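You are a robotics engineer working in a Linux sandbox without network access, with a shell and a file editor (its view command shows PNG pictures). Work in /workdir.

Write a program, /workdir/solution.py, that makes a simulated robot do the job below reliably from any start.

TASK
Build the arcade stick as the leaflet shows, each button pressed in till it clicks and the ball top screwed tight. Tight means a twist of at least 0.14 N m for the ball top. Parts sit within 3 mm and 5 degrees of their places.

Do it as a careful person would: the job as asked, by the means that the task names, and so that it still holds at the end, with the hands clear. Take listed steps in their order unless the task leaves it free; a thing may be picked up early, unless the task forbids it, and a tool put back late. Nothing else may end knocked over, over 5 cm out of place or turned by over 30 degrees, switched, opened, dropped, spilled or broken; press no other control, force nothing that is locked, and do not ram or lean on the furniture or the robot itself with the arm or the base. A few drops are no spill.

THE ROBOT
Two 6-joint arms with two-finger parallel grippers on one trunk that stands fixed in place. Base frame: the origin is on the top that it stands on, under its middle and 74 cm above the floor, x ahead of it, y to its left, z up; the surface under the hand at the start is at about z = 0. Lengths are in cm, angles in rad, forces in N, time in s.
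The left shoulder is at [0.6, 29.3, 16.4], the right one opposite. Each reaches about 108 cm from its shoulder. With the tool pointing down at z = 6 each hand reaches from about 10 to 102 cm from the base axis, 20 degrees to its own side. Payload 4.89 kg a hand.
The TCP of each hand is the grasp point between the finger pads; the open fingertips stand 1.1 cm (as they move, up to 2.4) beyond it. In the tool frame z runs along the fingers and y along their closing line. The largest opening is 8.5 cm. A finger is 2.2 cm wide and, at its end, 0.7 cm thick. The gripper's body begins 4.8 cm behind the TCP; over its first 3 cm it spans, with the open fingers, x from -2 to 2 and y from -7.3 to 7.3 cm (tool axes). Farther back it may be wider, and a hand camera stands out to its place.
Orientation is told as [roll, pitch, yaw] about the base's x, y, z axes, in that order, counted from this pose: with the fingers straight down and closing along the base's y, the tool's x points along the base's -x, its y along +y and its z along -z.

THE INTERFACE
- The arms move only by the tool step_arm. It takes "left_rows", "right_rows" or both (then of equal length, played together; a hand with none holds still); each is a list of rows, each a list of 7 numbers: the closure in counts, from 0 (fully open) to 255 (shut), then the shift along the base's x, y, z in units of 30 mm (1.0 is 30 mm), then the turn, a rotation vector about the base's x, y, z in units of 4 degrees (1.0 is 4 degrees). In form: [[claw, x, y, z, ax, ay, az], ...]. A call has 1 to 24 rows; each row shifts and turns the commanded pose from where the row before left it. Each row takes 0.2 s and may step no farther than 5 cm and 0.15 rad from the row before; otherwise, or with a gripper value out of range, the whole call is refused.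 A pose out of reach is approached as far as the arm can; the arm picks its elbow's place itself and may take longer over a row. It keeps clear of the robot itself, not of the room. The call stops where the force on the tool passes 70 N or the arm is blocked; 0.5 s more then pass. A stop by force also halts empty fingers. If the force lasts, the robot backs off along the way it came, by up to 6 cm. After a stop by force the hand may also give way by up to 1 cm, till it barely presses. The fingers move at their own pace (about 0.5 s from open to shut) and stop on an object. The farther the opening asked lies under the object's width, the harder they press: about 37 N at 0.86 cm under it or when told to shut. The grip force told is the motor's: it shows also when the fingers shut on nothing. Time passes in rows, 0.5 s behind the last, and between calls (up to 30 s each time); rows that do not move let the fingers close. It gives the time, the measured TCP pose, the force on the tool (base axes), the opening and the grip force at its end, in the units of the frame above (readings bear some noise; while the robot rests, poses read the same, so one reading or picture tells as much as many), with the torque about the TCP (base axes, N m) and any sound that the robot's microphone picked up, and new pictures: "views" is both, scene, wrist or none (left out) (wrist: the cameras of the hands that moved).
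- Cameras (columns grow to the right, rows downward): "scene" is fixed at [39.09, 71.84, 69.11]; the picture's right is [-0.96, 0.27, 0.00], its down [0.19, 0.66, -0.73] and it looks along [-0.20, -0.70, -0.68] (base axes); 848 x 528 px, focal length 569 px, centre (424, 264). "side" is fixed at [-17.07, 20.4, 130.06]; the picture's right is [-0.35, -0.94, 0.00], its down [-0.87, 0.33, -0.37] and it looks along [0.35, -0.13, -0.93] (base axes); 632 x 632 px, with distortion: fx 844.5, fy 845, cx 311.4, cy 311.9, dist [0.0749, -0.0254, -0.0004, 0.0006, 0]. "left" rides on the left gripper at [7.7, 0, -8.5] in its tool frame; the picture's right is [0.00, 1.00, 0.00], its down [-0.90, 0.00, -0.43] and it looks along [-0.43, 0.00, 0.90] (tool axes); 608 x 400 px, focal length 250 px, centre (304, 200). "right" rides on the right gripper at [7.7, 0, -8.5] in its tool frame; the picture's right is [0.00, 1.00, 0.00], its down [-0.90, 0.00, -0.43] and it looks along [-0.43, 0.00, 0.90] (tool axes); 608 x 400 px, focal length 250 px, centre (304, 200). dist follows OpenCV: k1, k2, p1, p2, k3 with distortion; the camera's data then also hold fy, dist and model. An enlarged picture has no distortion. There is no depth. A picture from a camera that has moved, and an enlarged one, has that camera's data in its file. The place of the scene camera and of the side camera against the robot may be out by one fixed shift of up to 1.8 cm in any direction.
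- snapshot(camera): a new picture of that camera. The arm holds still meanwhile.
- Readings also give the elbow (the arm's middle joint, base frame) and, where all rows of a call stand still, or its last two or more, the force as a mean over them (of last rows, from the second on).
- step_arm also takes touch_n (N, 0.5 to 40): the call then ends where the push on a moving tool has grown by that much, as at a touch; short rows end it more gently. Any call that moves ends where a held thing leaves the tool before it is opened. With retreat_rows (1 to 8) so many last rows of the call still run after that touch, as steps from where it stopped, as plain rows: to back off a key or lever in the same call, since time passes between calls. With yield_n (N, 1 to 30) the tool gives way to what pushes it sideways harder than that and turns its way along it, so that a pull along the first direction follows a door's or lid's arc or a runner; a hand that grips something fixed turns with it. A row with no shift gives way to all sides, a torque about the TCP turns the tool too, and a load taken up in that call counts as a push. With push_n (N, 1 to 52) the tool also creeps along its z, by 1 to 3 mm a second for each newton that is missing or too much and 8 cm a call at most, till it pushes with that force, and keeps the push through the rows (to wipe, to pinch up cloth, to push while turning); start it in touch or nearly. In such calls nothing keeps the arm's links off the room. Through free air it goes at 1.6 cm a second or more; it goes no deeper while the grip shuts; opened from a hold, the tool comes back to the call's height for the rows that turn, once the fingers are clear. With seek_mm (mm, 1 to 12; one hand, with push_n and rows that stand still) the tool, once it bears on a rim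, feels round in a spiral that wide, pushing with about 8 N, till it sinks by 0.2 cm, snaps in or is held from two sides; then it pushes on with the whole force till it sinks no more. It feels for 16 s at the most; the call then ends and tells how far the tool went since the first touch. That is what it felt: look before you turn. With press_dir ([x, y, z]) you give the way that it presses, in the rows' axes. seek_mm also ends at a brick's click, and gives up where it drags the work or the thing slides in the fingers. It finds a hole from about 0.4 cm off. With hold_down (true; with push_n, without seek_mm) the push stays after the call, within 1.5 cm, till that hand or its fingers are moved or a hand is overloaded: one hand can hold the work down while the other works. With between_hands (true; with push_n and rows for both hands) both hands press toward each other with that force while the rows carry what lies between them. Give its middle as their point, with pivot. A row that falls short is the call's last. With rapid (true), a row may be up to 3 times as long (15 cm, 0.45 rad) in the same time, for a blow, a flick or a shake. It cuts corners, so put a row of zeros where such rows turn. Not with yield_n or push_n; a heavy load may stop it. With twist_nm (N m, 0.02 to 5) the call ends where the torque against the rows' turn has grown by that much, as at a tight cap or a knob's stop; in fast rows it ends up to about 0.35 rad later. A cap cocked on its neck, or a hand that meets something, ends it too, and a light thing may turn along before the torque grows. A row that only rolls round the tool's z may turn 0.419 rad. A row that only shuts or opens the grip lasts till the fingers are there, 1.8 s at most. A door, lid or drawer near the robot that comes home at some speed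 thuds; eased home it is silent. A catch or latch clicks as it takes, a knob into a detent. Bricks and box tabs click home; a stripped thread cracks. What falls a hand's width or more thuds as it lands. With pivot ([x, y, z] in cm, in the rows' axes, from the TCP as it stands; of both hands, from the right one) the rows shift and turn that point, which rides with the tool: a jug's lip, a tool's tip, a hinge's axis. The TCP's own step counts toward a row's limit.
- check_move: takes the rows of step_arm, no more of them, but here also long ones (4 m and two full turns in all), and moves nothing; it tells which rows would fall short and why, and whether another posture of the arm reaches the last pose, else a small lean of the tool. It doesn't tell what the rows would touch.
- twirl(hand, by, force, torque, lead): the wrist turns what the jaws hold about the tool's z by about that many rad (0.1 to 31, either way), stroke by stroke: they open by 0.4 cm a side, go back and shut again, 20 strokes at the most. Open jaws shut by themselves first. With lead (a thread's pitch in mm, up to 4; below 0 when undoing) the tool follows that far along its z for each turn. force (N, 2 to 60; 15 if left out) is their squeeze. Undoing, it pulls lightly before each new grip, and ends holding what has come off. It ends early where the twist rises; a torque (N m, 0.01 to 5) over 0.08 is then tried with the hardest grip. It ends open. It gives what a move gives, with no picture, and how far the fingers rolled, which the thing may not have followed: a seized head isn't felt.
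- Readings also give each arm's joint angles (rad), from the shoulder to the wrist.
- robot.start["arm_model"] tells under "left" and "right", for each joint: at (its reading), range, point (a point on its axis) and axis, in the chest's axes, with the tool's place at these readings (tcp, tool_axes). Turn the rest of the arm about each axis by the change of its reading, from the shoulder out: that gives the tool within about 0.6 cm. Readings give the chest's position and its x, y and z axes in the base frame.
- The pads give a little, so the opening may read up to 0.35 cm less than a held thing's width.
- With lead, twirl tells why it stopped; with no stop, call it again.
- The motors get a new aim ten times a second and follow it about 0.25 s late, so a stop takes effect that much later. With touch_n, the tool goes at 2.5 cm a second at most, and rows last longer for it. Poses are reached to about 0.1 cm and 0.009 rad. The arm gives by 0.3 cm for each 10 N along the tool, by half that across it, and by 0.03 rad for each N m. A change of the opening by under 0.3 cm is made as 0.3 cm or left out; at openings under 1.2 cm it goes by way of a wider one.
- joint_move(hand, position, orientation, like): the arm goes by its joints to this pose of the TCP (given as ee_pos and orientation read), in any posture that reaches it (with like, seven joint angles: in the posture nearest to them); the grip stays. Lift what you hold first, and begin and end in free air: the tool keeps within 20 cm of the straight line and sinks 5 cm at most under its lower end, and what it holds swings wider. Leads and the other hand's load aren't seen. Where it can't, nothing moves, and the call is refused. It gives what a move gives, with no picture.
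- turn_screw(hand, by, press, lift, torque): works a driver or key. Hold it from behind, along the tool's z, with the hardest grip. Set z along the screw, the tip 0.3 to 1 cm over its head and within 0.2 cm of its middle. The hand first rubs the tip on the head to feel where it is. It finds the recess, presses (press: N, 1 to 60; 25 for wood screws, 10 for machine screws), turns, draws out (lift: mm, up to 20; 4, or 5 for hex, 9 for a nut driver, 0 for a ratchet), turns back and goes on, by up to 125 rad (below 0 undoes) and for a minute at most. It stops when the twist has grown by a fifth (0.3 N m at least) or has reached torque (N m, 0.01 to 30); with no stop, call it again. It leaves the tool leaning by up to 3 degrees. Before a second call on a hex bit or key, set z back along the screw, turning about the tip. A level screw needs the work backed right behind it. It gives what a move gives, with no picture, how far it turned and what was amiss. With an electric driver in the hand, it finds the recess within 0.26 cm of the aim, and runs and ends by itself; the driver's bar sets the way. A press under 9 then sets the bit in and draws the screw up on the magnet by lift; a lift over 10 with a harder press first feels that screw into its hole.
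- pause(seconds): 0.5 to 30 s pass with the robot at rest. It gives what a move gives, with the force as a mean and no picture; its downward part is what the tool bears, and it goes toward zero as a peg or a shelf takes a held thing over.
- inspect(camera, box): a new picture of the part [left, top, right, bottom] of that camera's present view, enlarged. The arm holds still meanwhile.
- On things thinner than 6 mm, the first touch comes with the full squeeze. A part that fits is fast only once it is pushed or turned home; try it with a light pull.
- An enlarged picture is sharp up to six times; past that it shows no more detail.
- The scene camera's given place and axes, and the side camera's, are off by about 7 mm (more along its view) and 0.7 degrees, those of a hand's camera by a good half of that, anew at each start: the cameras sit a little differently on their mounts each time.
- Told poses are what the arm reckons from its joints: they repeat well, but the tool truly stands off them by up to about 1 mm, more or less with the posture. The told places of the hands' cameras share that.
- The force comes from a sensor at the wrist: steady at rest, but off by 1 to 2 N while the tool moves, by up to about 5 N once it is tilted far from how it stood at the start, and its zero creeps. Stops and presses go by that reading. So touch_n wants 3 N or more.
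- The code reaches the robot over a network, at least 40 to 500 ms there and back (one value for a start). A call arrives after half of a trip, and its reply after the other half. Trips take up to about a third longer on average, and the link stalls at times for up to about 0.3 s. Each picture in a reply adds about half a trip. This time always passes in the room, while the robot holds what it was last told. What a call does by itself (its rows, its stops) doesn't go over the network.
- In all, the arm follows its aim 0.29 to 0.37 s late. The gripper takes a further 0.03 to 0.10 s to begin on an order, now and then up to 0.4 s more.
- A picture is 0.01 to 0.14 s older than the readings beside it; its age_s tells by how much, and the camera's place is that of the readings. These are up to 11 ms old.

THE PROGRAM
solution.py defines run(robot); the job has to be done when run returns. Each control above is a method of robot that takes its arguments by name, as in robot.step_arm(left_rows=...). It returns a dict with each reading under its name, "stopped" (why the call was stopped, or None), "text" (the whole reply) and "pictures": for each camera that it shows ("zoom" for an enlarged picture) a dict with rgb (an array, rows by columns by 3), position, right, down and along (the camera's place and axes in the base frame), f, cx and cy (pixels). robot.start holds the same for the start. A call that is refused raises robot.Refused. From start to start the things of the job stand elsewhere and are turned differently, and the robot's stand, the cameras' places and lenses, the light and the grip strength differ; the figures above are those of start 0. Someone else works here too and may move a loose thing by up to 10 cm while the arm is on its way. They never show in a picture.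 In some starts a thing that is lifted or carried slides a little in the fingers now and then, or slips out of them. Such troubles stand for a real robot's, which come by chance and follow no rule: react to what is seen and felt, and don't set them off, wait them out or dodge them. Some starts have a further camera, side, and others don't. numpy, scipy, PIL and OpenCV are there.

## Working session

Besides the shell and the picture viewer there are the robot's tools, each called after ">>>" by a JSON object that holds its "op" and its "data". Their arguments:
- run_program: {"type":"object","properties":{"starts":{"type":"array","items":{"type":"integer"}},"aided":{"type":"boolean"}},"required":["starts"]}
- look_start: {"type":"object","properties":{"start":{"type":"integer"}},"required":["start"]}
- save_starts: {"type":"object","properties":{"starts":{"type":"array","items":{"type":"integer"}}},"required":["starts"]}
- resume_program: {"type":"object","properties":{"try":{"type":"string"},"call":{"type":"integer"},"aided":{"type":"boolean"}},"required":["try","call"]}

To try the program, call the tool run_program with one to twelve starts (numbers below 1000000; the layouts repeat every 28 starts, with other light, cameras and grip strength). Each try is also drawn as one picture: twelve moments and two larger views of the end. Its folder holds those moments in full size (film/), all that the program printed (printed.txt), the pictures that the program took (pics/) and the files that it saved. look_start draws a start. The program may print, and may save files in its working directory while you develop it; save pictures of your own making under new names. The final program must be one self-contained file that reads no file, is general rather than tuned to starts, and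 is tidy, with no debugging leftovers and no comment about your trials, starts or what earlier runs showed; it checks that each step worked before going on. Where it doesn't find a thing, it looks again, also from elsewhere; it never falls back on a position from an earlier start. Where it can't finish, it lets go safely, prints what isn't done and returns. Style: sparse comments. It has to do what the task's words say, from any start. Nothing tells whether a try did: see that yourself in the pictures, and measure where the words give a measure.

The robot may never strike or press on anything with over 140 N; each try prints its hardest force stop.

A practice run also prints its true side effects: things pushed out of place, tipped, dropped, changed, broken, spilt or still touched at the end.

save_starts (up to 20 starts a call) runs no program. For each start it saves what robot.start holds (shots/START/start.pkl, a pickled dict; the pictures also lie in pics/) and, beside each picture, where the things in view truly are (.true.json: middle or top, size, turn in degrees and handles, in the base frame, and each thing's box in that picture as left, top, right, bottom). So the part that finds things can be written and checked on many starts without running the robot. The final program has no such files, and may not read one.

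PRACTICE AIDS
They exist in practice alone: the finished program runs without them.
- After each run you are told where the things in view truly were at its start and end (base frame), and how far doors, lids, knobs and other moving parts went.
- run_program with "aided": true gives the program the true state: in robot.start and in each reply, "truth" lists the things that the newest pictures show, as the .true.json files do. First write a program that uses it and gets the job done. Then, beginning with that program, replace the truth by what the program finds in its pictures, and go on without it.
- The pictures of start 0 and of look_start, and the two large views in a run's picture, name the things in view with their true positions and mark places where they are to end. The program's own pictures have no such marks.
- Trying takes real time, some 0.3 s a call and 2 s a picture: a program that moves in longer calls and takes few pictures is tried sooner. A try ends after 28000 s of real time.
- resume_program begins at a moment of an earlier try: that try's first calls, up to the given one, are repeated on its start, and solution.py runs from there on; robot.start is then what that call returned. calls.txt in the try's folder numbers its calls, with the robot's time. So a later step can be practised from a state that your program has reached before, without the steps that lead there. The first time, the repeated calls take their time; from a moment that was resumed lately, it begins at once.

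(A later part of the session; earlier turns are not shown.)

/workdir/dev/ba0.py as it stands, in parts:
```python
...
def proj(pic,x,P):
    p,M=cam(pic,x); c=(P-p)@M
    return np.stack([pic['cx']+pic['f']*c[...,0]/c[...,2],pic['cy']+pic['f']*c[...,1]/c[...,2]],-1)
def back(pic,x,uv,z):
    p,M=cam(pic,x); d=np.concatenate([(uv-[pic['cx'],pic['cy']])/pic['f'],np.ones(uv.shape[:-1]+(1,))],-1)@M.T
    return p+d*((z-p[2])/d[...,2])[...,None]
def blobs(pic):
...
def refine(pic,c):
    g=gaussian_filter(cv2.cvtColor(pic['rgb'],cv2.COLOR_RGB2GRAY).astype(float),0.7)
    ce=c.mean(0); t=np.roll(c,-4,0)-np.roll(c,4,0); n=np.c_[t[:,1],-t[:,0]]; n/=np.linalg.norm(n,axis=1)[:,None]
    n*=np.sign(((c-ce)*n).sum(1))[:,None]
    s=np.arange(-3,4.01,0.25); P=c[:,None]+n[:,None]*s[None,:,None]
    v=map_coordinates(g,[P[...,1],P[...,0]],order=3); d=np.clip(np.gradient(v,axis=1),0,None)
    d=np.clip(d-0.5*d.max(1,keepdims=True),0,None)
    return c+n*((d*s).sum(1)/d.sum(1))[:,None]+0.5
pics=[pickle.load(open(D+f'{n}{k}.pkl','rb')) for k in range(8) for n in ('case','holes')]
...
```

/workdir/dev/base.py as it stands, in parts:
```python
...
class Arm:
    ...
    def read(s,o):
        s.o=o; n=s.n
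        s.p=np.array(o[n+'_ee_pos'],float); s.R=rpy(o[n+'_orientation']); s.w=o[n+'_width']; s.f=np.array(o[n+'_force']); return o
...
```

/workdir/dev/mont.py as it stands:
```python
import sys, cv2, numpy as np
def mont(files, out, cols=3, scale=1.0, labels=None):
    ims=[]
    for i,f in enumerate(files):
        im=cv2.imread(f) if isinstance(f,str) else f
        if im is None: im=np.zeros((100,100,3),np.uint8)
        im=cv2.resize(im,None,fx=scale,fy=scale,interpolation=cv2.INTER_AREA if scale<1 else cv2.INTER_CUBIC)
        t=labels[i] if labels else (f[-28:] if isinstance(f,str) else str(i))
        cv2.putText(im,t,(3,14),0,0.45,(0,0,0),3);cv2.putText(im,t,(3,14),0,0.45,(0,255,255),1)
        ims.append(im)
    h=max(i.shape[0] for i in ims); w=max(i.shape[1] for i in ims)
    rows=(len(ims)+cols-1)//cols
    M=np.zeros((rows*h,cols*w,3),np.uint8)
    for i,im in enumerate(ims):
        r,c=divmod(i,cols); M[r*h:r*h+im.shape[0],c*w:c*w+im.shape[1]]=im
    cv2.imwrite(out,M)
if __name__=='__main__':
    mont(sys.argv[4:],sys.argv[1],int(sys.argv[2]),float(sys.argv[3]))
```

>>> {"op": "run_program", "data": {"starts": [0,3,9], "aided": true}}

```text
start 0: the program ran to its end; ended at 147 s after 107 calls; force stops 0; side effects: none; picture: runs/007_start0/film.png
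truly, at the start (base frame, cm): arcade stick case middle [26.9, 6.9, 4.3], turned -91.0 degrees; shaft sleeve middle [28.7, 40.6, 1.6], turned -168.0 degrees; dust washer middle [25.0, 32.8, 1.7], turned -90.0 degrees; large red button middle [31.4, -19.0, 1.9], turned -88.0 degrees; large yellow button middle [31.5, -24.6, 1.9], turned -88.0 degrees; large green button middle [25.4, -13.5, 1.9], turned -88.0 degrees; large blue button middle [25.7, -24.7, 1.9], turned -88.0 degrees; large orange button middle [25.6, -19.1, 1.9], turned -88.0 degrees; large purple button middle [31.2, -13.4, 1.9], turned -88.0 degrees; small white button middle [31.0, 30.0, 1.9], turned -90.0 degrees; small teal button middle [23.3, 37.9, 1.9], turned -88.0 degrees; ball top middle [25.0, 27.6, 2.3], turned -90.0 degrees; game board middle [58.0, 23.0, 58.6], turned -90.0 degrees; arcade stick leaflet middle [52.7, 15.5, 13.3], turned -86.0 degrees; heat sink middle [58.0, 25.0, 58.5], turned -90.0 degrees; button tray middle [28.8, -19.0, 1.5], turned -88.0 degrees
truly, at the end (base frame, cm): arcade stick case middle [26.9, 6.9, 4.3], turned -91.0 degrees; shaft sleeve middle [28.7, 40.6, 1.6], turned -168.0 degrees; dust washer middle [25.0, 32.8, 1.7], turned -90.0 degrees; large red button middle [31.4, -19.0, 1.9], turned -88.0 degrees; large yellow button middle [31.5, -24.6, 1.9], turned -88.0 degrees; large green button middle [25.4, -13.5, 1.9], turned -88.0 degrees; large blue button middle [25.7, -24.7, 1.9], turned -88.0 degrees; large orange button middle [25.6, -19.1, 1.9], turned -88.0 degrees; large purple button middle [31.2, -13.4, 1.9], turned -88.0 degrees; small white button middle [31.0, 30.0, 1.9], turned -90.0 degrees; small teal button middle [23.3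, 37.9, 1.9], turned -88.0 degrees; ball top middle [25.0, 27.6, 2.3], turned -90.0 degrees; button tray middle [28.8, -19.0, 1.5], turned -88.0 degrees; arcade stick leaflet middle [52.7, 15.5, 13.3], turned -86.0 degrees; lever tray middle [28.0, 33.0, 1.5], turned -90.0 degrees; orange t-shirt middle [29.8, -43.0, 3.0], its own corners (two of the hem, then the upper outer ends) [[22.1, -41.0, 0.2], [28.8, -45.9, 0.5], [28.6, -51.6, 0.1], [24.3, -34.1, 0.1]], the middle of its top edge [39.6, -45.5, 0.9], 18% lying open
2] [ 0.02 -0.06 -0.02] [0.0, -0.006, -0.004]
(0.05, 0, 0) [-0.03 -0.06 -0.02] [-0.03 -0.06 -0.02] [0.0, -0.006, -0.004]
(-0.05, 0, 0) [ 0.02 -0.06 -0.02] [ 0.02 -0.06 -0.02] [0.0, -0.006, -0.004]
(-0.05, 0, 0) [-0.01 -0.03 -0.01] [-0.01 -0.03 -0.01] [0.0, -0.006, -0.004]
(-0.05, 0, 0) [ 0.04 -0.03 -0.01] [ 0.04 -0.03 -0.01] [0.0, -0.006, -0.004]
(-0.05, 0, 0) [-0.01 -0.01 -0.01] [-0.01 -0.01 -0.01] [0.0, -0.006, -0.004]
(0, 0.05, 0) [-0.01 -0.06 -0.01] [-0.01 -0.06 -0.01] [0.0, -0.006, -0.004]
(0, 0.05, 0) [ 0.02 -0.01 -0.01] [ 0.02 -0.01 -0.01] [0.0, -0.006, -0.004]
(0, 0.05, 0) [ 0.02 -0.06 -0.01] [ 0.02 -0.06 -0.01] [0.0, -0.006, -0.004]
(0, 0.05, 0) [ 0.05 -0.03 -0.02] [ 0.05 -0.03 -0.02] [0.0, -0.006, -0.004]
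(0, -0.05, 0) [ 0.05  0.02 -0.01] [ 0.05  0.02 -0.01] [0.0, -0.006, -0.004]
(0, -0.05, 0) [ 0.02 -0.01 -0.03] [ 0.02 -0.01 -0.03] [0.0, -0.006, -0.004]
(0, -0.05, 0) [ 0.02  0.04 -0.03] [ 0.02  0.04 -0.03] [0.0, -0.006, -0.004]
(0, -0.05, 0) [-0.01 -0.02 -0.03] [-0.01 -0.02 -0.03] [0.0, -0.006, -0.004]
(0, 0, -1) [ 0.01 -0.03 -0.02] [ 0.01 -0.03  0.  ] [0.0, -0.006, -0.004]
(0, 0, -1) [ 0.02 -0.01  0.01] [ 0.02 -0.01  0.01] [0.0, -0.006, -0.004]
(0, 0, 1) [-0.01 -0.05 -0.02] [-0.02 -0.04 -0.03] [0.0, -0.006, -0.004]
(0, 0, 1) [-0.01 -0.01 -0.03] [-0.01 -0.02 -0.03] [0.0, -0.005, -0.003]
(0, 0, -1) [ 0.01 -0.01 -0.02] [ 0.01 -0.    0.01] [0.0, -0.005, -0.003]
(0, 0, 0) [ 0.01 -0.    0.  ] [ 0.01 -0.    0.  ] [0.0, -0.005, -0.003]
(0.02, 0, -0.5) [-0.03 -0.02 -0.03] [-0.02 -0.03 -0.02] [0.0, -0.005, -0.003]
(0.02, 0, -0.5) [-0.01 -0.02 -0.02] [-0.02 -0.02 -0.03] [0.0, -0.005, -0.003]
(0, 0, 1) [-0.03 -0.02 -0.02] [-0.04 -0.01 -0.04] [0.0, -0.005, -0.003]
(-0.1, 0, -0.5) [-0.04  0.01 -0.03] [-0.03 -0.   -0.01] [0.0, -0.005, -0.003]
(0, 0.1, -0.5) [-0.01 -0.   -0.02] [-0.02  0.01 -0.03] [0.0, -0.005, -0.003]
(0, 0, 2) [ 0.01 -0.03 -0.01] [ 0.   -0.03 -0.03] [0.0, -0.005, -0.004]
(2, 0, 0) [ 0.   -0.01 -0.07] [-0.02 -0.01 -0.07] [0.0, -0.005, -0.004]
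(0, 0, -1) [-0.02 -0.01  0.03] [-0.02 -0.01  0.04] [0.0, -0.005, -0.004]
(-2, 0, 0) [ 0.01 -0.   -0.09] [ 0.03 -0.   -0.08] [0.0, -0.005, -0.004]
(0, 0, -1) [ 0.01  0.01 -0.02] [ 0.    0.01 -0.03] [0.0, -0.005, -0.004]
(0, 2, 1) [ 0.02 -0.04 -0.07] [ 0.01 -0.05 -0.09] [0.0, -0.005, -0.004]
(0, 0, -1) [ 0.   -0.04 -0.05] [-0.01 -0.04 -0.03] [0.0, -0.005, -0.004]
(0, -2, 1) [ 0.02 -0.01 -0.06] [ 0.02  0.   -0.05] [0.0, -0.005, -0.004]
(0, 0, -1) [ 0.02  0.01 -0.03] [ 0.01  0.02 -0.04] [0.0, -0.005, -0.004]

start 3: the program ran to its end; ended at 156 s after 107 calls; force stops 0; side effects: none; picture: runs/007_start3/film.png
truly, at the start (base frame, cm): arcade stick case middle [23.3, 3.6, 4.3], turned 175.0 degrees; shaft sleeve middle [29.2, 38.4, 1.6], turned -7.0 degrees; dust washer middle [26.0, 31.2, 1.7], turned -92.0 degrees; large red button middle [30.6, -19.0, 1.9], turned -90.0 degrees; large yellow button middle [30.6, -24.6, 1.9], turned -90.0 degrees; large green button middle [24.8, -13.4, 1.9], turned -90.0 degrees; large blue button middle [24.8, -24.6, 1.9], turned -90.0 degrees; large orange button middle [24.8, -19.0, 1.9], turned -90.0 degrees; large purple button middle [31.7, -13.7, 1.9], turned -123.0 degrees; small white button middle [31.9, 28.2, 1.9], turned -92.0 degrees; small teal button middle [32.1, 34.2, 1.9], turned -92.0 degrees; ball top middle [25.8, 26.0, 2.3], turned -92.0 degrees; arcade stick leaflet middle [54.3, 1.3, 13.3], turned -106.0 degrees; lever tray middle [29.0, 31.3, 1.5], turned -92.0 degrees; button tray middle [28.0, -19.0, 1.5], turned -90.0 degrees; game board middle [58.0, 23.0, 58.6], turned -90.0 degrees
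truly, at the end (base frame, cm): arcade stick case middle [23.3, 3.6, 4.3], turned 175.0 degrees; shaft sleeve middle [29.2, 38.4, 1.6], turned -7.0 degrees; dust washer middle [26.0, 31.2, 1.7], turned -92.0 degrees; large red button middle [30.6, -19.0, 1.9], turned -90.0 degrees; large yellow button middle [30.6, -24.6, 1.9], turned -90.0 degrees; large green button middle [24.8, -13.4, 1.9], turned -90.0 degrees; large blue button middle [24.8, -24.6, 1.9], turned -90.0 degrees; large orange button middle [24.8, -19.0, 1.9], turned -90.0 degrees; large purple button middle [31.7, -13.7, 1.9], turned -123.0 degrees; small white button middle [31.9, 28.2, 1.9], turned -92.0 degrees; small teal button middle [32.1, 34.2, 1.9], turned -92.0 degrees; ball top middle [25.8, 26.0, 2.3], turned -92.0 degrees; button tray middle [28.0, -19.0, 1.5], turned -90.0 degrees; arcade stick leaflet middle [54.3, 1.3, 13.3], turned -106.0 degrees; lever tray middle [29.0, 31.3, 1.5], turned -92.0 degrees; orange t-shirt middle [29.8, -43.0, 3.0], its own corners (two of the hem, then the upper outer ends) [[22.1, -41.0, 0.2], [28.8, -45.9, 0.5], [28.6, -51.6, 0.1], [24.3, -34.1, 0.1]], the middle of its top edge [39.6, -45.5, 0.9], 18% lying open
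 0) [-0.03  0.    0.01] [-0.03  0.    0.01] [-0.004, -0.006, 0.002]
(-0.05, 0, 0) [0.02 0.   0.01] [0.02 0.   0.01] [-0.004, -0.006, 0.002]
(-0.05, 0, 0) [-0.04 -0.02  0.  ] [-0.04 -0.02  0.  ] [-0.004, -0.006, 0.002]
(-0.05, 0, 0) [ 0.   -0.02  0.  ] [ 0.01 -0.02  0.  ] [-0.004, -0.006, 0.002]
(-0.05, 0, 0) [-0.03 -0.04  0.  ] [-0.03 -0.04  0.  ] [-0.004, -0.006, 0.002]
(0, 0.05, 0) [-0.06  0.02 -0.03] [-0.06  0.02 -0.03] [-0.004, -0.006, 0.002]
(0, 0.05, 0) [-0.06 -0.03 -0.03] [-0.06 -0.03 -0.03] [-0.004, -0.006, 0.002]
(0, 0.05, 0) [-0.08  0.03 -0.01] [-0.08  0.03 -0.01] [-0.004, -0.006, 0.002]
(0, 0.05, 0) [-0.08 -0.02 -0.01] [-0.08 -0.02 -0.01] [-0.004, -0.006, 0.002]
(0, -0.05, 0) [-0.08  0.03 -0.01] [-0.08  0.03 -0.01] [-0.004, -0.006, 0.002]
(0, -0.05, 0) [-0.07 -0.03 -0.01] [-0.07 -0.03 -0.01] [-0.004, -0.006, 0.002]
(0, -0.05, 0) [-0.07  0.02 -0.01] [-0.07  0.02 -0.01] [-0.004, -0.006, 0.002]
(0, -0.05, 0) [-0.05 -0.05 -0.01] [-0.05 -0.05 -0.01] [-0.004, -0.006, 0.002]
(0, 0, -1) [-0.04 -0.02 -0.05] [-0.04 -0.03 -0.04] [-0.004, -0.006, 0.002]
(0, 0, -1) [-0.07 -0.02  0.  ] [-0.08 -0.01 -0.01] [-0.004, -0.006, 0.002]
(0, 0, 1) [-0.07 -0.   -0.01] [-0.08  0.01 -0.01] [-0.003, -0.005, 0.002]
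(0, 0, 1) [-0.06 -0.    0.02] [-0.06 -0.    0.01] [-0.003, -0.005, 0.002]
(0, 0, -1) [-0.06 -0.01 -0.01] [-0.06 -0.02  0.01] [-0.003, -0.005, 0.002]
(0, 0, 0) [-0.06 -0.01  0.01] [-0.06 -0.02  0.01] [-0.003, -0.005, 0.002]
(0.02, 0, -0.5) [-0.1  -0.02 -0.03] [-0.09 -0.03 -0.03] [-0.003, -0.005, 0.002]
(0.02, 0, -0.5) [-0.09 -0.05  0.  ] [-0.1  -0.04 -0.01] [-0.003, -0.005, 0.002]
(0, 0, 1) [-0.09  0.01  0.03] [-0.1   0.01  0.03] [-0.004, -0.005, 0.002]
(-0.1, 0, -0.5) [ 0. -0.  0.] [ 0.01 -0.01  0.  ] [-0.004, -0.005, 0.002]
(0, 0.1, -0.5) [ 0.02 -0.03 -0.02] [ 0.01 -0.03 -0.03] [-0.004, -0.005, 0.002]
(0, 0, 2) [-0.04  0.01 -0.04] [-0.04  0.01 -0.04] [-0.003, -0.005, 0.002]
(2, 0, 0) [-0.01  0.02 -0.03] [-0.01  0.02 -0.03] [-0.003, -0.005, 0.002]
(0, 0, -1) [-0.05  0.01  0.01] [-0.05  0.02  0.  ] [-0.003, -0.005, 0.002]
(-2, 0, 0) [-0.06 -0.05 -0.03] [-0.05 -0.06 -0.02] [-0.003, -0.005, 0.002]
(0, 0, -1) [-0.08 -0.03  0.03] [-0.09 -0.02  0.03] [-0.003, -0.005, 0.002]
(0, 2, 1) [-0.01 -0.02  0.04] [-0.01 -0.03  0.03] [-0.003, -0.005, 0.002]
(0, 0, -1) [-0.01 -0.03  0.  ] [-0.01 -0.03  0.01] [-0.003, -0.005, 0.002]
(0, -2, 1) [-0.06  0.01 -0.01] [-0.06  0.01  0.  ] [-0.004, -0.005, 0.002]
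(0, 0, -1) [-0.04 -0.02  0.04] [-0.04 -0.02  0.  ] [-0.004, -0.005, 0.002]

start 9: the program ran to its end; ended at 133 s after 107 calls; force stops 0; side effects: none; picture: runs/007_start9/film.png
truly, at the start (base frame, cm): arcade stick case middle [23.0, 1.5, 4.3], turned 147.0 degrees; shaft sleeve middle [25.0, 35.9, 1.6], turned -15.0 degrees; dust washer middle [25.0, 27.8, 1.7], turned -90.0 degrees; large red button middle [30.6, -24.0, 1.9], turned -90.0 degrees; large yellow button middle [30.6, -29.6, 1.9], turned -90.0 degrees; large green button middle [24.8, -18.4, 1.9], turned -90.0 degrees; large blue button middle [24.8, -29.6, 1.9], turned -90.0 degrees; large orange button middle [24.8, -24.0, 1.9], turned -90.0 degrees; large purple button middle [30.6, -18.4, 1.9], turned -90.0 degrees; small white button middle [31.0, 25.0, 1.9], turned -90.0 degrees; small teal button middle [29.9, 32.1, 1.9], turned -95.0 degrees; ball top middle [25.0, 22.6, 2.3], turned -90.0 degrees; arcade stick leaflet middle [52.3, -4.9, 13.3], turned -98.0 degrees; button tray middle [28.0, -24.0, 1.5], turned -90.0 degrees; lever tray middle [28.0, 28.0, 1.5], turned -90.0 degrees; orange t-shirt middle [29.8, -48.0, 3.0], its own corners (two of the hem, then the upper outer ends) [[22.1, -46.0, 0.2], [28.8, -50.9, 0.5], [28.6, -56.6, 0.1], [24.3, -39.1, 0.1]], the middle of its top edge [39.6, -50.5, 0.9], 18% lying open
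truly, at the end (base frame, cm): arcade stick case middle [23.0, 1.5, 4.3], turned 147.0 degrees; shaft sleeve middle [25.0, 35.9, 1.6], turned -15.0 degrees; dust washer middle [25.0, 27.8, 1.7], turned -90.0 degrees; large red button middle [30.6, -24.0, 1.9], turned -90.0 degrees; large yellow button middle [30.6, -29.6, 1.9], turned -90.0 degrees; large green button middle [24.8, -18.4, 1.9], turned -90.0 degrees; large blue button middle [24.8, -29.6, 1.9], turned -90.0 degrees; large orange button middle [24.8, -24.0, 1.9], turned -90.0 degrees; large purple button middle [30.6, -18.4, 1.9], turned -90.0 degrees; small white button middle [31.0, 25.0, 1.9], turned -90.0 degrees; small teal button middle [29.9, 32.1, 1.9], turned -95.0 degrees; ball top middle [25.0, 22.6, 2.3], turned -90.0 degrees; arcade stick leaflet middle [52.3, -4.9, 13.3], turned -98.0 degrees; button tray middle [28.0, -24.0, 1.5], turned -90.0 degrees; lever tray middle [28.0, 28.0, 1.5], turned -90.0 degrees
05, 0, 0) [-0.03 -0.02  0.  ] [-0.03 -0.02  0.  ] [0.003, 0.002, 0.002]
(0.05, 0, 0) [-0.08 -0.02  0.  ] [-0.08 -0.02  0.  ] [0.003, 0.002, 0.002]
(-0.05, 0, 0) [-0.03 -0.02  0.  ] [-0.03 -0.02  0.  ] [0.003, 0.002, 0.002]
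(-0.05, 0, 0) [-0.1  0.   0. ] [-0.1   0.   -0.01] [0.003, 0.002, 0.002]
(-0.05, 0, 0) [-0.05  0.    0.  ] [-0.05  0.    0.  ] [0.003, 0.002, 0.002]
(-0.05, 0, 0) [0. 0. 0.] [0. 0. 0.] [0.003, 0.002, 0.002]
(0, 0.05, 0) [ 0.   -0.05  0.  ] [-0.07  0.03  0.03] [0.003, 0.002, 0.002]
(0, 0.05, 0) [-0.07 -0.02  0.02] [-0.07 -0.02  0.02] [0.003, 0.002, 0.002]
(0, 0.05, 0) [-0.07 -0.07  0.02] [-0.07 -0.07  0.02] [0.003, 0.002, 0.002]
(0, 0.05, 0) [-0.06 -0.02  0.08] [-0.05 -0.03  0.07] [0.003, 0.002, 0.002]
(0, -0.05, 0) [-0.05  0.02  0.07] [-0.05  0.02  0.07] [0.003, 0.002, 0.002]
(0, -0.05, 0) [0.02 0.01 0.07] [0.03 0.01 0.07] [0.003, 0.002, 0.002]
(0, -0.05, 0) [-0.06 -0.03  0.08] [-0.06 -0.03  0.08] [0.003, 0.002, 0.002]
(0, -0.05, 0) [-0.06  0.02  0.08] [-0.06  0.02  0.08] [0.003, 0.002, 0.002]
(0, 0, -1) [-0.07  0.02  0.04] [-0.07  0.02  0.05] [0.003, 0.002, 0.002]
(0, 0, -1) [-0.05 -0.01  0.08] [-0.04 -0.02  0.09] [0.003, 0.002, 0.002]
(0, 0, 1) [-0.05 -0.    0.03] [-0.05 -0.01  0.04] [0.003, 0.002, 0.002]
(0, 0, 1) [-0.06  0.01  0.05] [-0.05  0.01  0.05] [0.003, 0.002, 0.002]
(0, 0, -1) [-0.05 -0.01  0.03] [-0.05 -0.01  0.03] [0.003, 0.002, 0.002]
(0, 0, 0) [-0.05 -0.01  0.03] [-0.05 -0.01  0.03] [0.003, 0.002, 0.002]
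(0.02, 0, -0.5) [-0.05 -0.03  0.03] [-0.05 -0.03  0.02] [0.003, 0.002, 0.002]
(0.02, 0, -0.5) [-0.07 -0.02  0.03] [-0.07 -0.03  0.03] [0.003, 0.002, 0.002]
(0, 0, 1) [-0.08 -0.02  0.02] [-0.08 -0.02  0.03] [0.003, 0.002, 0.002]
(-0.1, 0, -0.5) [-0.04 -0.07  0.04] [-0.05 -0.08  0.04] [0.003, 0.002, 0.002]
(0, 0.1, -0.5) [-0.06 -0.01  0.07] [-0.07 -0.02  0.07] [0.003, 0.002, 0.002]
(0, 0, 2) [-0.06 -0.03  0.  ] [-0.05 -0.04  0.  ] [0.003, 0.002, 0.002]
(2, 0, 0) [-0.04 -0.04  0.01] [-0.05 -0.04  0.01] [0.003, 0.002, 0.002]
(0, 0, -1) [-0.05 -0.03  0.03] [-0.04 -0.04  0.04] [0.003, 0.002, 0.002]
(-2, 0, 0) [-0.04 -0.03  0.05] [-0.05 -0.03  0.06] [0.003, 0.002, 0.002]
(0, 0, -1) [-0.08 -0.01  0.05] [-0.08 -0.01  0.05] [0.003, 0.002, 0.002]
(0, 2, 1) [-0.06 -0.02  0.02] [-0.06 -0.02  0.02] [0.003, 0.002, 0.002]
(0, 0, -1) [-0.04 -0.03  0.07] [-0.04 -0.03  0.06] [0.003, 0.002, 0.002]
(0, -2, 1) [-0.05  0.    0.04] [-0.04  0.    0.06] [0.003, 0.002, 0.002]
(0, 0, -1) [-0.07 -0.02  0.03] [-0.07 -0.02  0.03] [0.003, 0.002, 0.002]
```

```bash
cd /workdir; cat > dev/ba2.py <<'E'
exec(open('dev/ba0.py').read().split('pics=[')[0])
LAY=np.array([[-1.4,5.7],[1.9,5.7],[4.2,2.0],[7.8,1.8],[0.7,0.8],[3.8,-1.8],[7.4,-2.0],[0.3,-3.0]])*1.04
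def rot(t): return np.array([[np.cos(t),-np.sin(t)],[np.sin(t),np.cos(t)]])
S={0:(26.9,6.9,-91),3:(23.3,3.6,175),9:(23,1.5,147)}
obs=[];pics=[]
for si,(s,c) in enumerate(S.items()):
    H=c[:2]+LAY@rot(np.radians(c[2])).T
    for k in range(10):
        for n in ('case','holes'):
            try: p=pickle.load(open(f'runs/007_start{s}/{n}{k}.pkl','rb'))
            except: continue
            if n=='case' and k!=1: continue
            pics.append(p)
            for a,b,cc in blobs(p):
                j=np.argmin(np.linalg.norm(H-a,axis=1))
                if np.linalg.norm(H[j]-a)<1.3:
                    e=refine(p,cc); obs.append((si,len(pics)-1,j,e[::max(1,len(e)//24)]))
print(len(obs))
def res(v,split=False):
    lay=v[:16].reshape(8,2); z=v[16]; rad=np.r_[v[17],v[17],[v[18]]*6]; out=[]
    for si,i,j,e in obs:
        q=v[19+10*si:29+10*si]
        h=q[6:8]+rot(q[8])@lay[j]
        W=back(pics[i],q[:6],e,z)[:,:2]
        out.append(np.linalg.norm(W-h,axis=1)-rad[j]-q[9]*(pics[i]['position'][2]-5)/pics[i]['f'])
    if split: return out
    for si,c in enumerate(S.values()):
        q=v[19+10*si:29+10*si]; out.append([(q[6]-c[0])*.05,(q[7]-c[1])*.05,(q[8]-np.radians(c[2]))*.5])
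    return np.concatenate(out)
v0=np.r_[LAY.ravel(),5.2,1.25,1.55,np.concatenate([np.r_[np.zeros(6),c[0],c[1],np.radians(c[2]),0] for c in S.values()])]
v=least_squares(res,v0,x_scale='jac').x
np.set_printoptions(precision=4,suppress=True)
print('rms',np.sqrt((res(v)**2).mean()),'z,r',v[16:19]); lay=v[:16].reshape(8,2); print(lay); print(lay-lay[4]); print(v[19:].reshape(3,10), np.degrees(v[19:].reshape(3,10)[:,8]))
pickle.dump(v,open('dev/ba2.pkl','wb'))
r=res(v,True)
print([round(float(np.sqrt(np.mean(np.concatenate([a for a,o in zip(r,obs) if o[1]==i] or [[0]])**2))),3) for i in range(len(pics))])
E
python3 dev/ba2.py
```

```text
228<string>:34: RuntimeWarning: invalid value encountered in divide
Traceback (most recent call last):
  File "/workdir/dev/ba2.py", line 31, in <module>
    v=least_squares(res,v0,x_scale='jac').x
      ~~~~~~~~~~~~~^^^^^^^^^^^^^^^^^^^^^^
ValueError: Residuals are not finite in the initial point.
```

```bash
cd /workdir; sed -i 's/e=refine(p,cc); obs/e=refine(p,cc); e=e[np.isfinite(e).all(1)]; obs/; s/x_scale=.jac.)/x_scale="jac",loss="soft_l1",f_scale=0.02)/' dev/ba2.py; time python3 dev/ba2.py
```

```text
228
rms 0.014979034981262327 z,r [5.7126 1.2306 1.5356]
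[[-1.3731  5.8107]
 [ 2.0279  5.801 ]
 [ 4.4168  1.9957]
 [ 8.1132  1.7877]
 [ 0.8157  0.8054]
 [ 4.0071 -1.9015]
 [ 7.7047 -2.1126]
 [ 0.4035 -3.0939]]
[[-2.1887  5.0053]
 [ 1.2122  4.9956]
 [ 3.6011  1.1903]
 [ 7.2976  0.9823]
 [ 0.      0.    ]
 [ 3.1914 -2.7069]
 [ 6.8891 -2.918 ]
 [-0.4122 -3.8993]]
[[ 0.0782  0.2726 -0.0484  0.0003  0.0015  0.0012 26.8993  6.9646 -1.584
  -0.4327]
 [ 0.617   0.2712 -0.031   0.0034 -0.0031 -0.0076 23.268   3.5627  3.0558
  -0.7702]
 [-0.2811  0.2331 -0.3085  0.0024 -0.0046  0.0006 22.9915  1.5517  2.5598
  -0.3984]] [-90.7544 175.0841 146.6681]
[0.006, 0.012, 0.01, 0.012, 0.013, 0.011, 0.019, 0.015, 0.012, 0.01, 0.019, 0.014, 0.008, 0.017, 0.009, 0.011, 0.035, 0.01, 0.013, 0.021, 0.008, 0.011, 0.017, 0.022, 0.011, 0.019, 0.008, 0.008, 0.02, 0.011]<string>:34: RuntimeWarning: invalid value encountered in divide

real	0m11.035s
user	0m11.576s
sys	0m0.469s
```

```bash
cd /workdir; cat > dev/rect.py <<'E'
exec(open('dev/ba2.py').read().split('print(len(obs))')[0])
LAY=np.array([[-1.4,5.8],[2.0,5.8],[4.4,2.0],[8.1,1.8],[0.8,0.8],[4.0,-1.9],[7.7,-2.1],[0.4,-3.1]]); rad=np.r_[1.23,1.23,[1.53]*6]
def res(q):
    out=[]
    for si,i,j,e in obs:
        if si: continue
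        h=q[6:8]+rot(q[8])@LAY[j]
        W=back(pics[i],q[:6],e,5.2)[:,:2]
        out.append(np.linalg.norm(W-h,axis=1)-rad[j]-q[9]*(pics[i]['position'][2]-5)/pics[i]['f'])
    return np.concatenate(out)
q=least_squares(res,np.r_[np.zeros(6),26.9,6.9,-1.585,0],loss='soft_l1',f_scale=0.02).x; print(q, np.sqrt((res(q)**2).mean()))
pickle.dump(q[:6],open('dev/cal0.pkl','wb'))
def rect(f,x0,x1,y0,y1,k):
    p=pickle.load(open(f,'rb'))
    u,v=np.meshgrid(x0+np.arange(int((x1-x0)*k))/k,y1-np.arange(int((y1-y0)*k))/k)
    W=np.stack([u,v],-1)@rot(q[8]).T+q[6:8]
    uv=proj(p,q[:6],np.concatenate([W,np.full(u.shape+(1,),5.2)],-1)).astype(np.float32)-0.5
    im=cv2.remap(p['rgb'][...,::-1],uv[...,0],uv[...,1],cv2.INTER_CUBIC)
    for x in range(int(np.ceil(x0)),int(x1)+1):
        for y in range(int(np.ceil(y0)),int(y1)+1):
            cv2.circle(im,(int(round((x-x0)*k)),int(round((y1-y)*k))),2 if x%5==0 and y%5==0 else 1,(0,0,255),-1)
    return im,u,v
im,_,_=rect('runs/004_start0/case0.pkl',-14,14,-9.5,9.5,40); 
im2,u,v=rect('runs/004_start0/shaft4.pkl',-12,-3.5,-4.5,5,80)
cv2.imwrite('view/a.png',np.hstack([im,im2]))
for f in ['shaft4','shaft0','shaft2','shaft3','shaft1']:
    p=pickle.load(open(f'runs/004_start0/{f}.pkl','rb')); g=cv2.cvtColor(p['rgb'],cv2.COLOR_RGB2GRAY)
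    for c in cv2.findContours((g<125).astype(np.uint8),cv2.RETR_LIST,cv2.CHAIN_APPROX_NONE)[0]:
        if 800<cv2.contourArea(c)<4000:
            a,t=cv2.minEnclosingTriangle(c.astype(np.float32))
            if cv2.contourArea(c)>0.9*a: print(f,np.round((back(p,q[:6],t[:,0].astype(float)+.5,5.2)[:,:2]-q[6:8])@rot(q[8]),2).tolist())
E
python3 dev/rect.py 2>&1 | grep -v Warn
```

```text
[ 8.20671070e-02  5.13380146e-02  4.12662350e-01  3.19831279e-04
  1.34477899e-03  1.11930364e-03  2.69061103e+01  6.95277108e+00
 -1.58660067e+00 -3.26103942e-01] 0.012621502754527725
shaft4 [[-3.9, -0.6], [-4.76, -0.09], [-4.77, -1.13]]
shaft4 [[-7.81, -4.53], [-7.29, -3.66], [-8.35, -3.67]]
shaft4 [[-7.71, 3.11], [-8.19, 2.43], [-7.29, 2.44]]
shaft0 [[-4.74, -1.18], [-3.84, -0.62], [-4.74, -0.08]]
shaft2 [[-11.71, -0.59], [-10.85, -1.12], [-10.85, -0.07]]
shaft2 [[-7.27, 2.46], [-7.8, 3.28], [-8.32, 2.46]]
shaft3 [[-7.29, 2.43], [-7.81, 3.26], [-8.32, 2.43]]
shaft1 [[-8.32, 2.44], [-7.26, 2.47], [-7.79, 3.33]]
```

View /workdir/view/a.png

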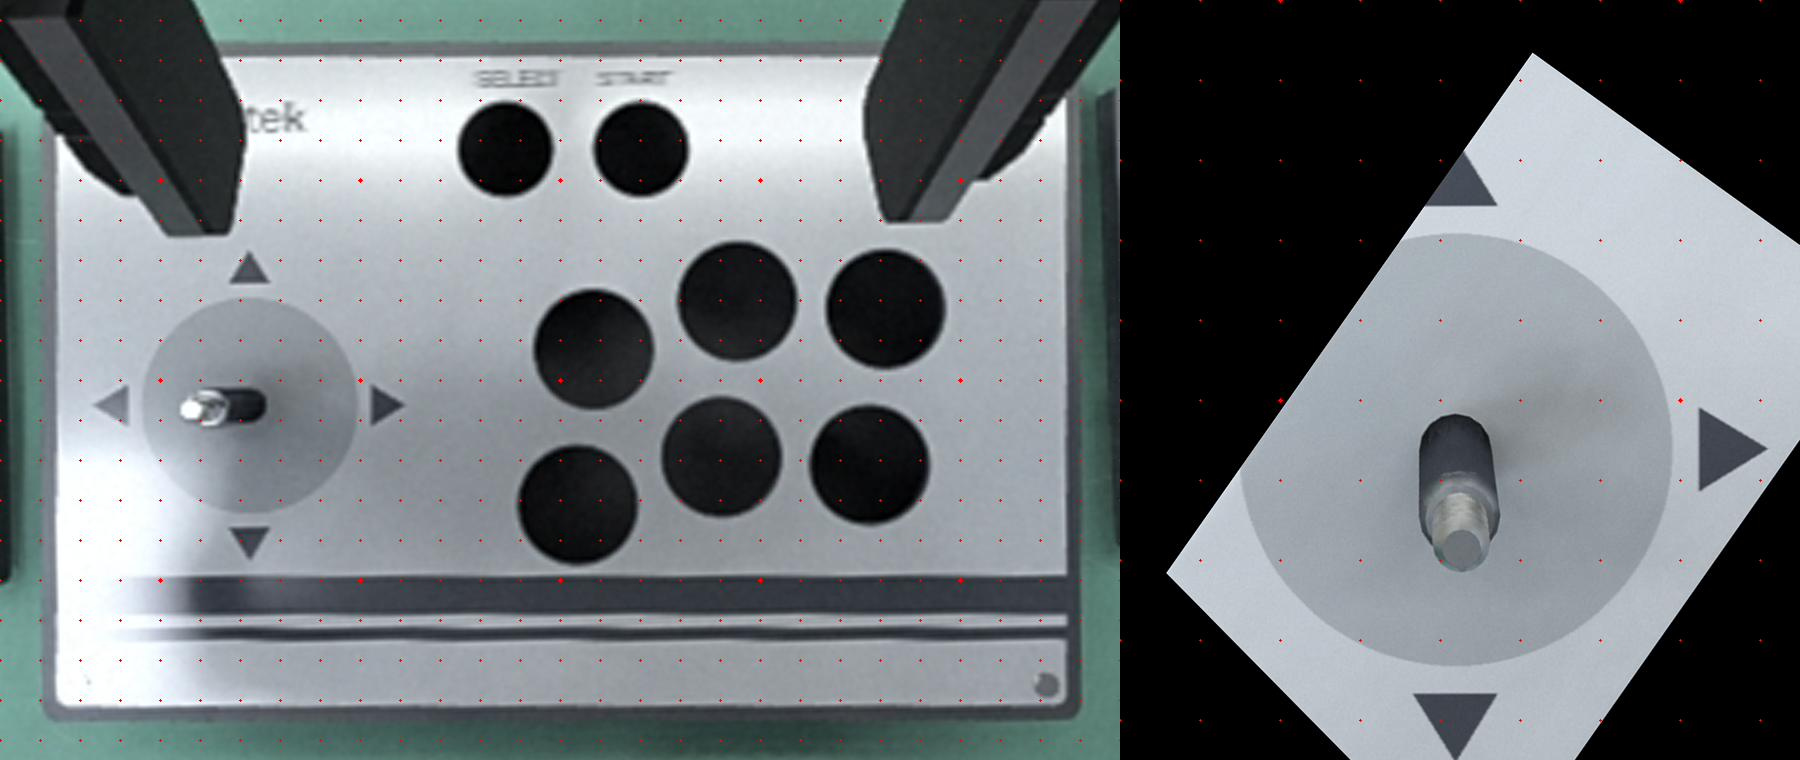

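```bash
cd /workdir; cat > dev/leaf.py <<'E'
import sys; sys.path.insert(0,'dev')
import numpy as np, cv2, pickle, json, glob
from mont import mont
def pr(p,P):
    d=P-p['position']; z=d@p['along']; return np.stack([p['cx']+p['f']*(d@p['right'])/z,p['cy']+p['f']*(d@p['down'])/z],-1)
ims=[]; C={}
for s in range(28):
    T={}
    for f in glob.glob(f'shots/{s}/pics/*.true.json'):
        for t in json.load(open(f))['things']: T[t['name']]=t
    d=pickle.load(open(f'shots/{s}/start.pkl','rb'))
    L=T['arcade stick leaflet']; th=np.radians(L['yaw']); r=np.array([np.cos(th),np.sin(th),0]); b=np.array([-np.sin(th),np.cos(th),0])
    o=np.array([*L['centre'][:2],0])-b*9.65; up=b*19.3+[0,0,26.5]; up/=np.linalg.norm(up)
    u,v=np.meshgrid(np.arange(5,21,1/16),np.arange(11.5,0,-1/16)); P=o+u[...,None]*r+v[...,None]*up
    best=None
    for c in ('left','right'):
        p=d['pictures'][c]; uv=pr(p,P).astype(np.float32); im=cv2.remap(p['rgb'][...,::-1],uv[...,0],uv[...,1],cv2.INTER_CUBIC)
        sc=-abs(p['position'][1]-P[...,1].mean())-100*(im.max(2)<35).mean()
        if best is None or sc>best[0]: best=(sc,im)
        hsv=cv2.cvtColor(p['rgb'].astype(np.float32)/255,cv2.COLOR_RGB2HSV)
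        for n,t in T.items():
            if 'button' in n and 'tray' not in n or n in('ball top','dust washer','shaft sleeve'):
                q=pr(p,np.array([*t['centre'][:2],t['foot_top_z'][1]-0.4]))
                if 8<q[0]<600 and 8<q[1]<230:
                    C.setdefault(n,[]).append(np.median(((hsv[int(q[1])-2:int(q[1])+3,int(q[0])-2:int(q[0])+3].reshape(-1,3)+[30,0,0])%[360,9,9]),0)-[30,0,0])
        q=pr(p,np.array([37.,T['large red button']['centre'][1]-5,0]))
        if 8<q[0]<600 and 8<q[1]<230: C.setdefault('mat',[]).append(np.median(hsv[int(q[1])-2:int(q[1])+3,int(q[0])-2:int(q[0])+3].reshape(-1,3),0))
    ims.append(best[1])
mont(ims,'view/a.png',7)
for n,v in C.items(): print(n.ljust(22),len(v),*[np.round(np.percentile(np.array(v)[:,k],[3,50,97]),2) for k in range(3)])
E
python3 dev/leaf.py
```

```text
shaft sleeve           27 [144.78 212.73 240.  ] [0.04 0.14 0.26] [0.01 0.25 0.67]
dust washer            28 [179.07 219.41 275.7 ] [0.01 0.08 0.14] [0.4  0.58 0.74]
large red button       55 [0.65 2.28 3.75] [0.53 0.69 0.79] [0.67 0.82 0.97]
large yellow button    46 [45.52 50.11 59.07] [0.5  0.72 0.85] [0.79 0.95 1.  ]
large green button     54 [124.85 131.01 135.67] [0.45 0.62 0.66] [0.5  0.61 0.73]
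large blue button      42 [219.03 220.31 223.04] [0.53 0.73 0.76] [0.57 0.74 0.9 ]
large orange button    52 [23.53 26.23 28.99] [0.59 0.8  0.85] [0.79 0.93 1.  ]
large purple button    56 [264.73 270.42 278.72] [0.38 0.51 0.59] [0.55 0.7  0.86]
small white button     39 [  0.    45.   232.04] [0.   0.01 0.06] [0.62 0.98 1.  ]
small teal button      28 [176.21 183.76 190.72] [0.23 0.53 0.66] [0.59 0.76 0.89]
ball top               36 [-1.07  1.61  3.21] [0.48 0.67 0.8 ] [0.59 0.83 0.94]
mat                    55 [137.54 155.71 169.08] [0.15 0.26 0.29] [0.47 0.6  0.72]
```

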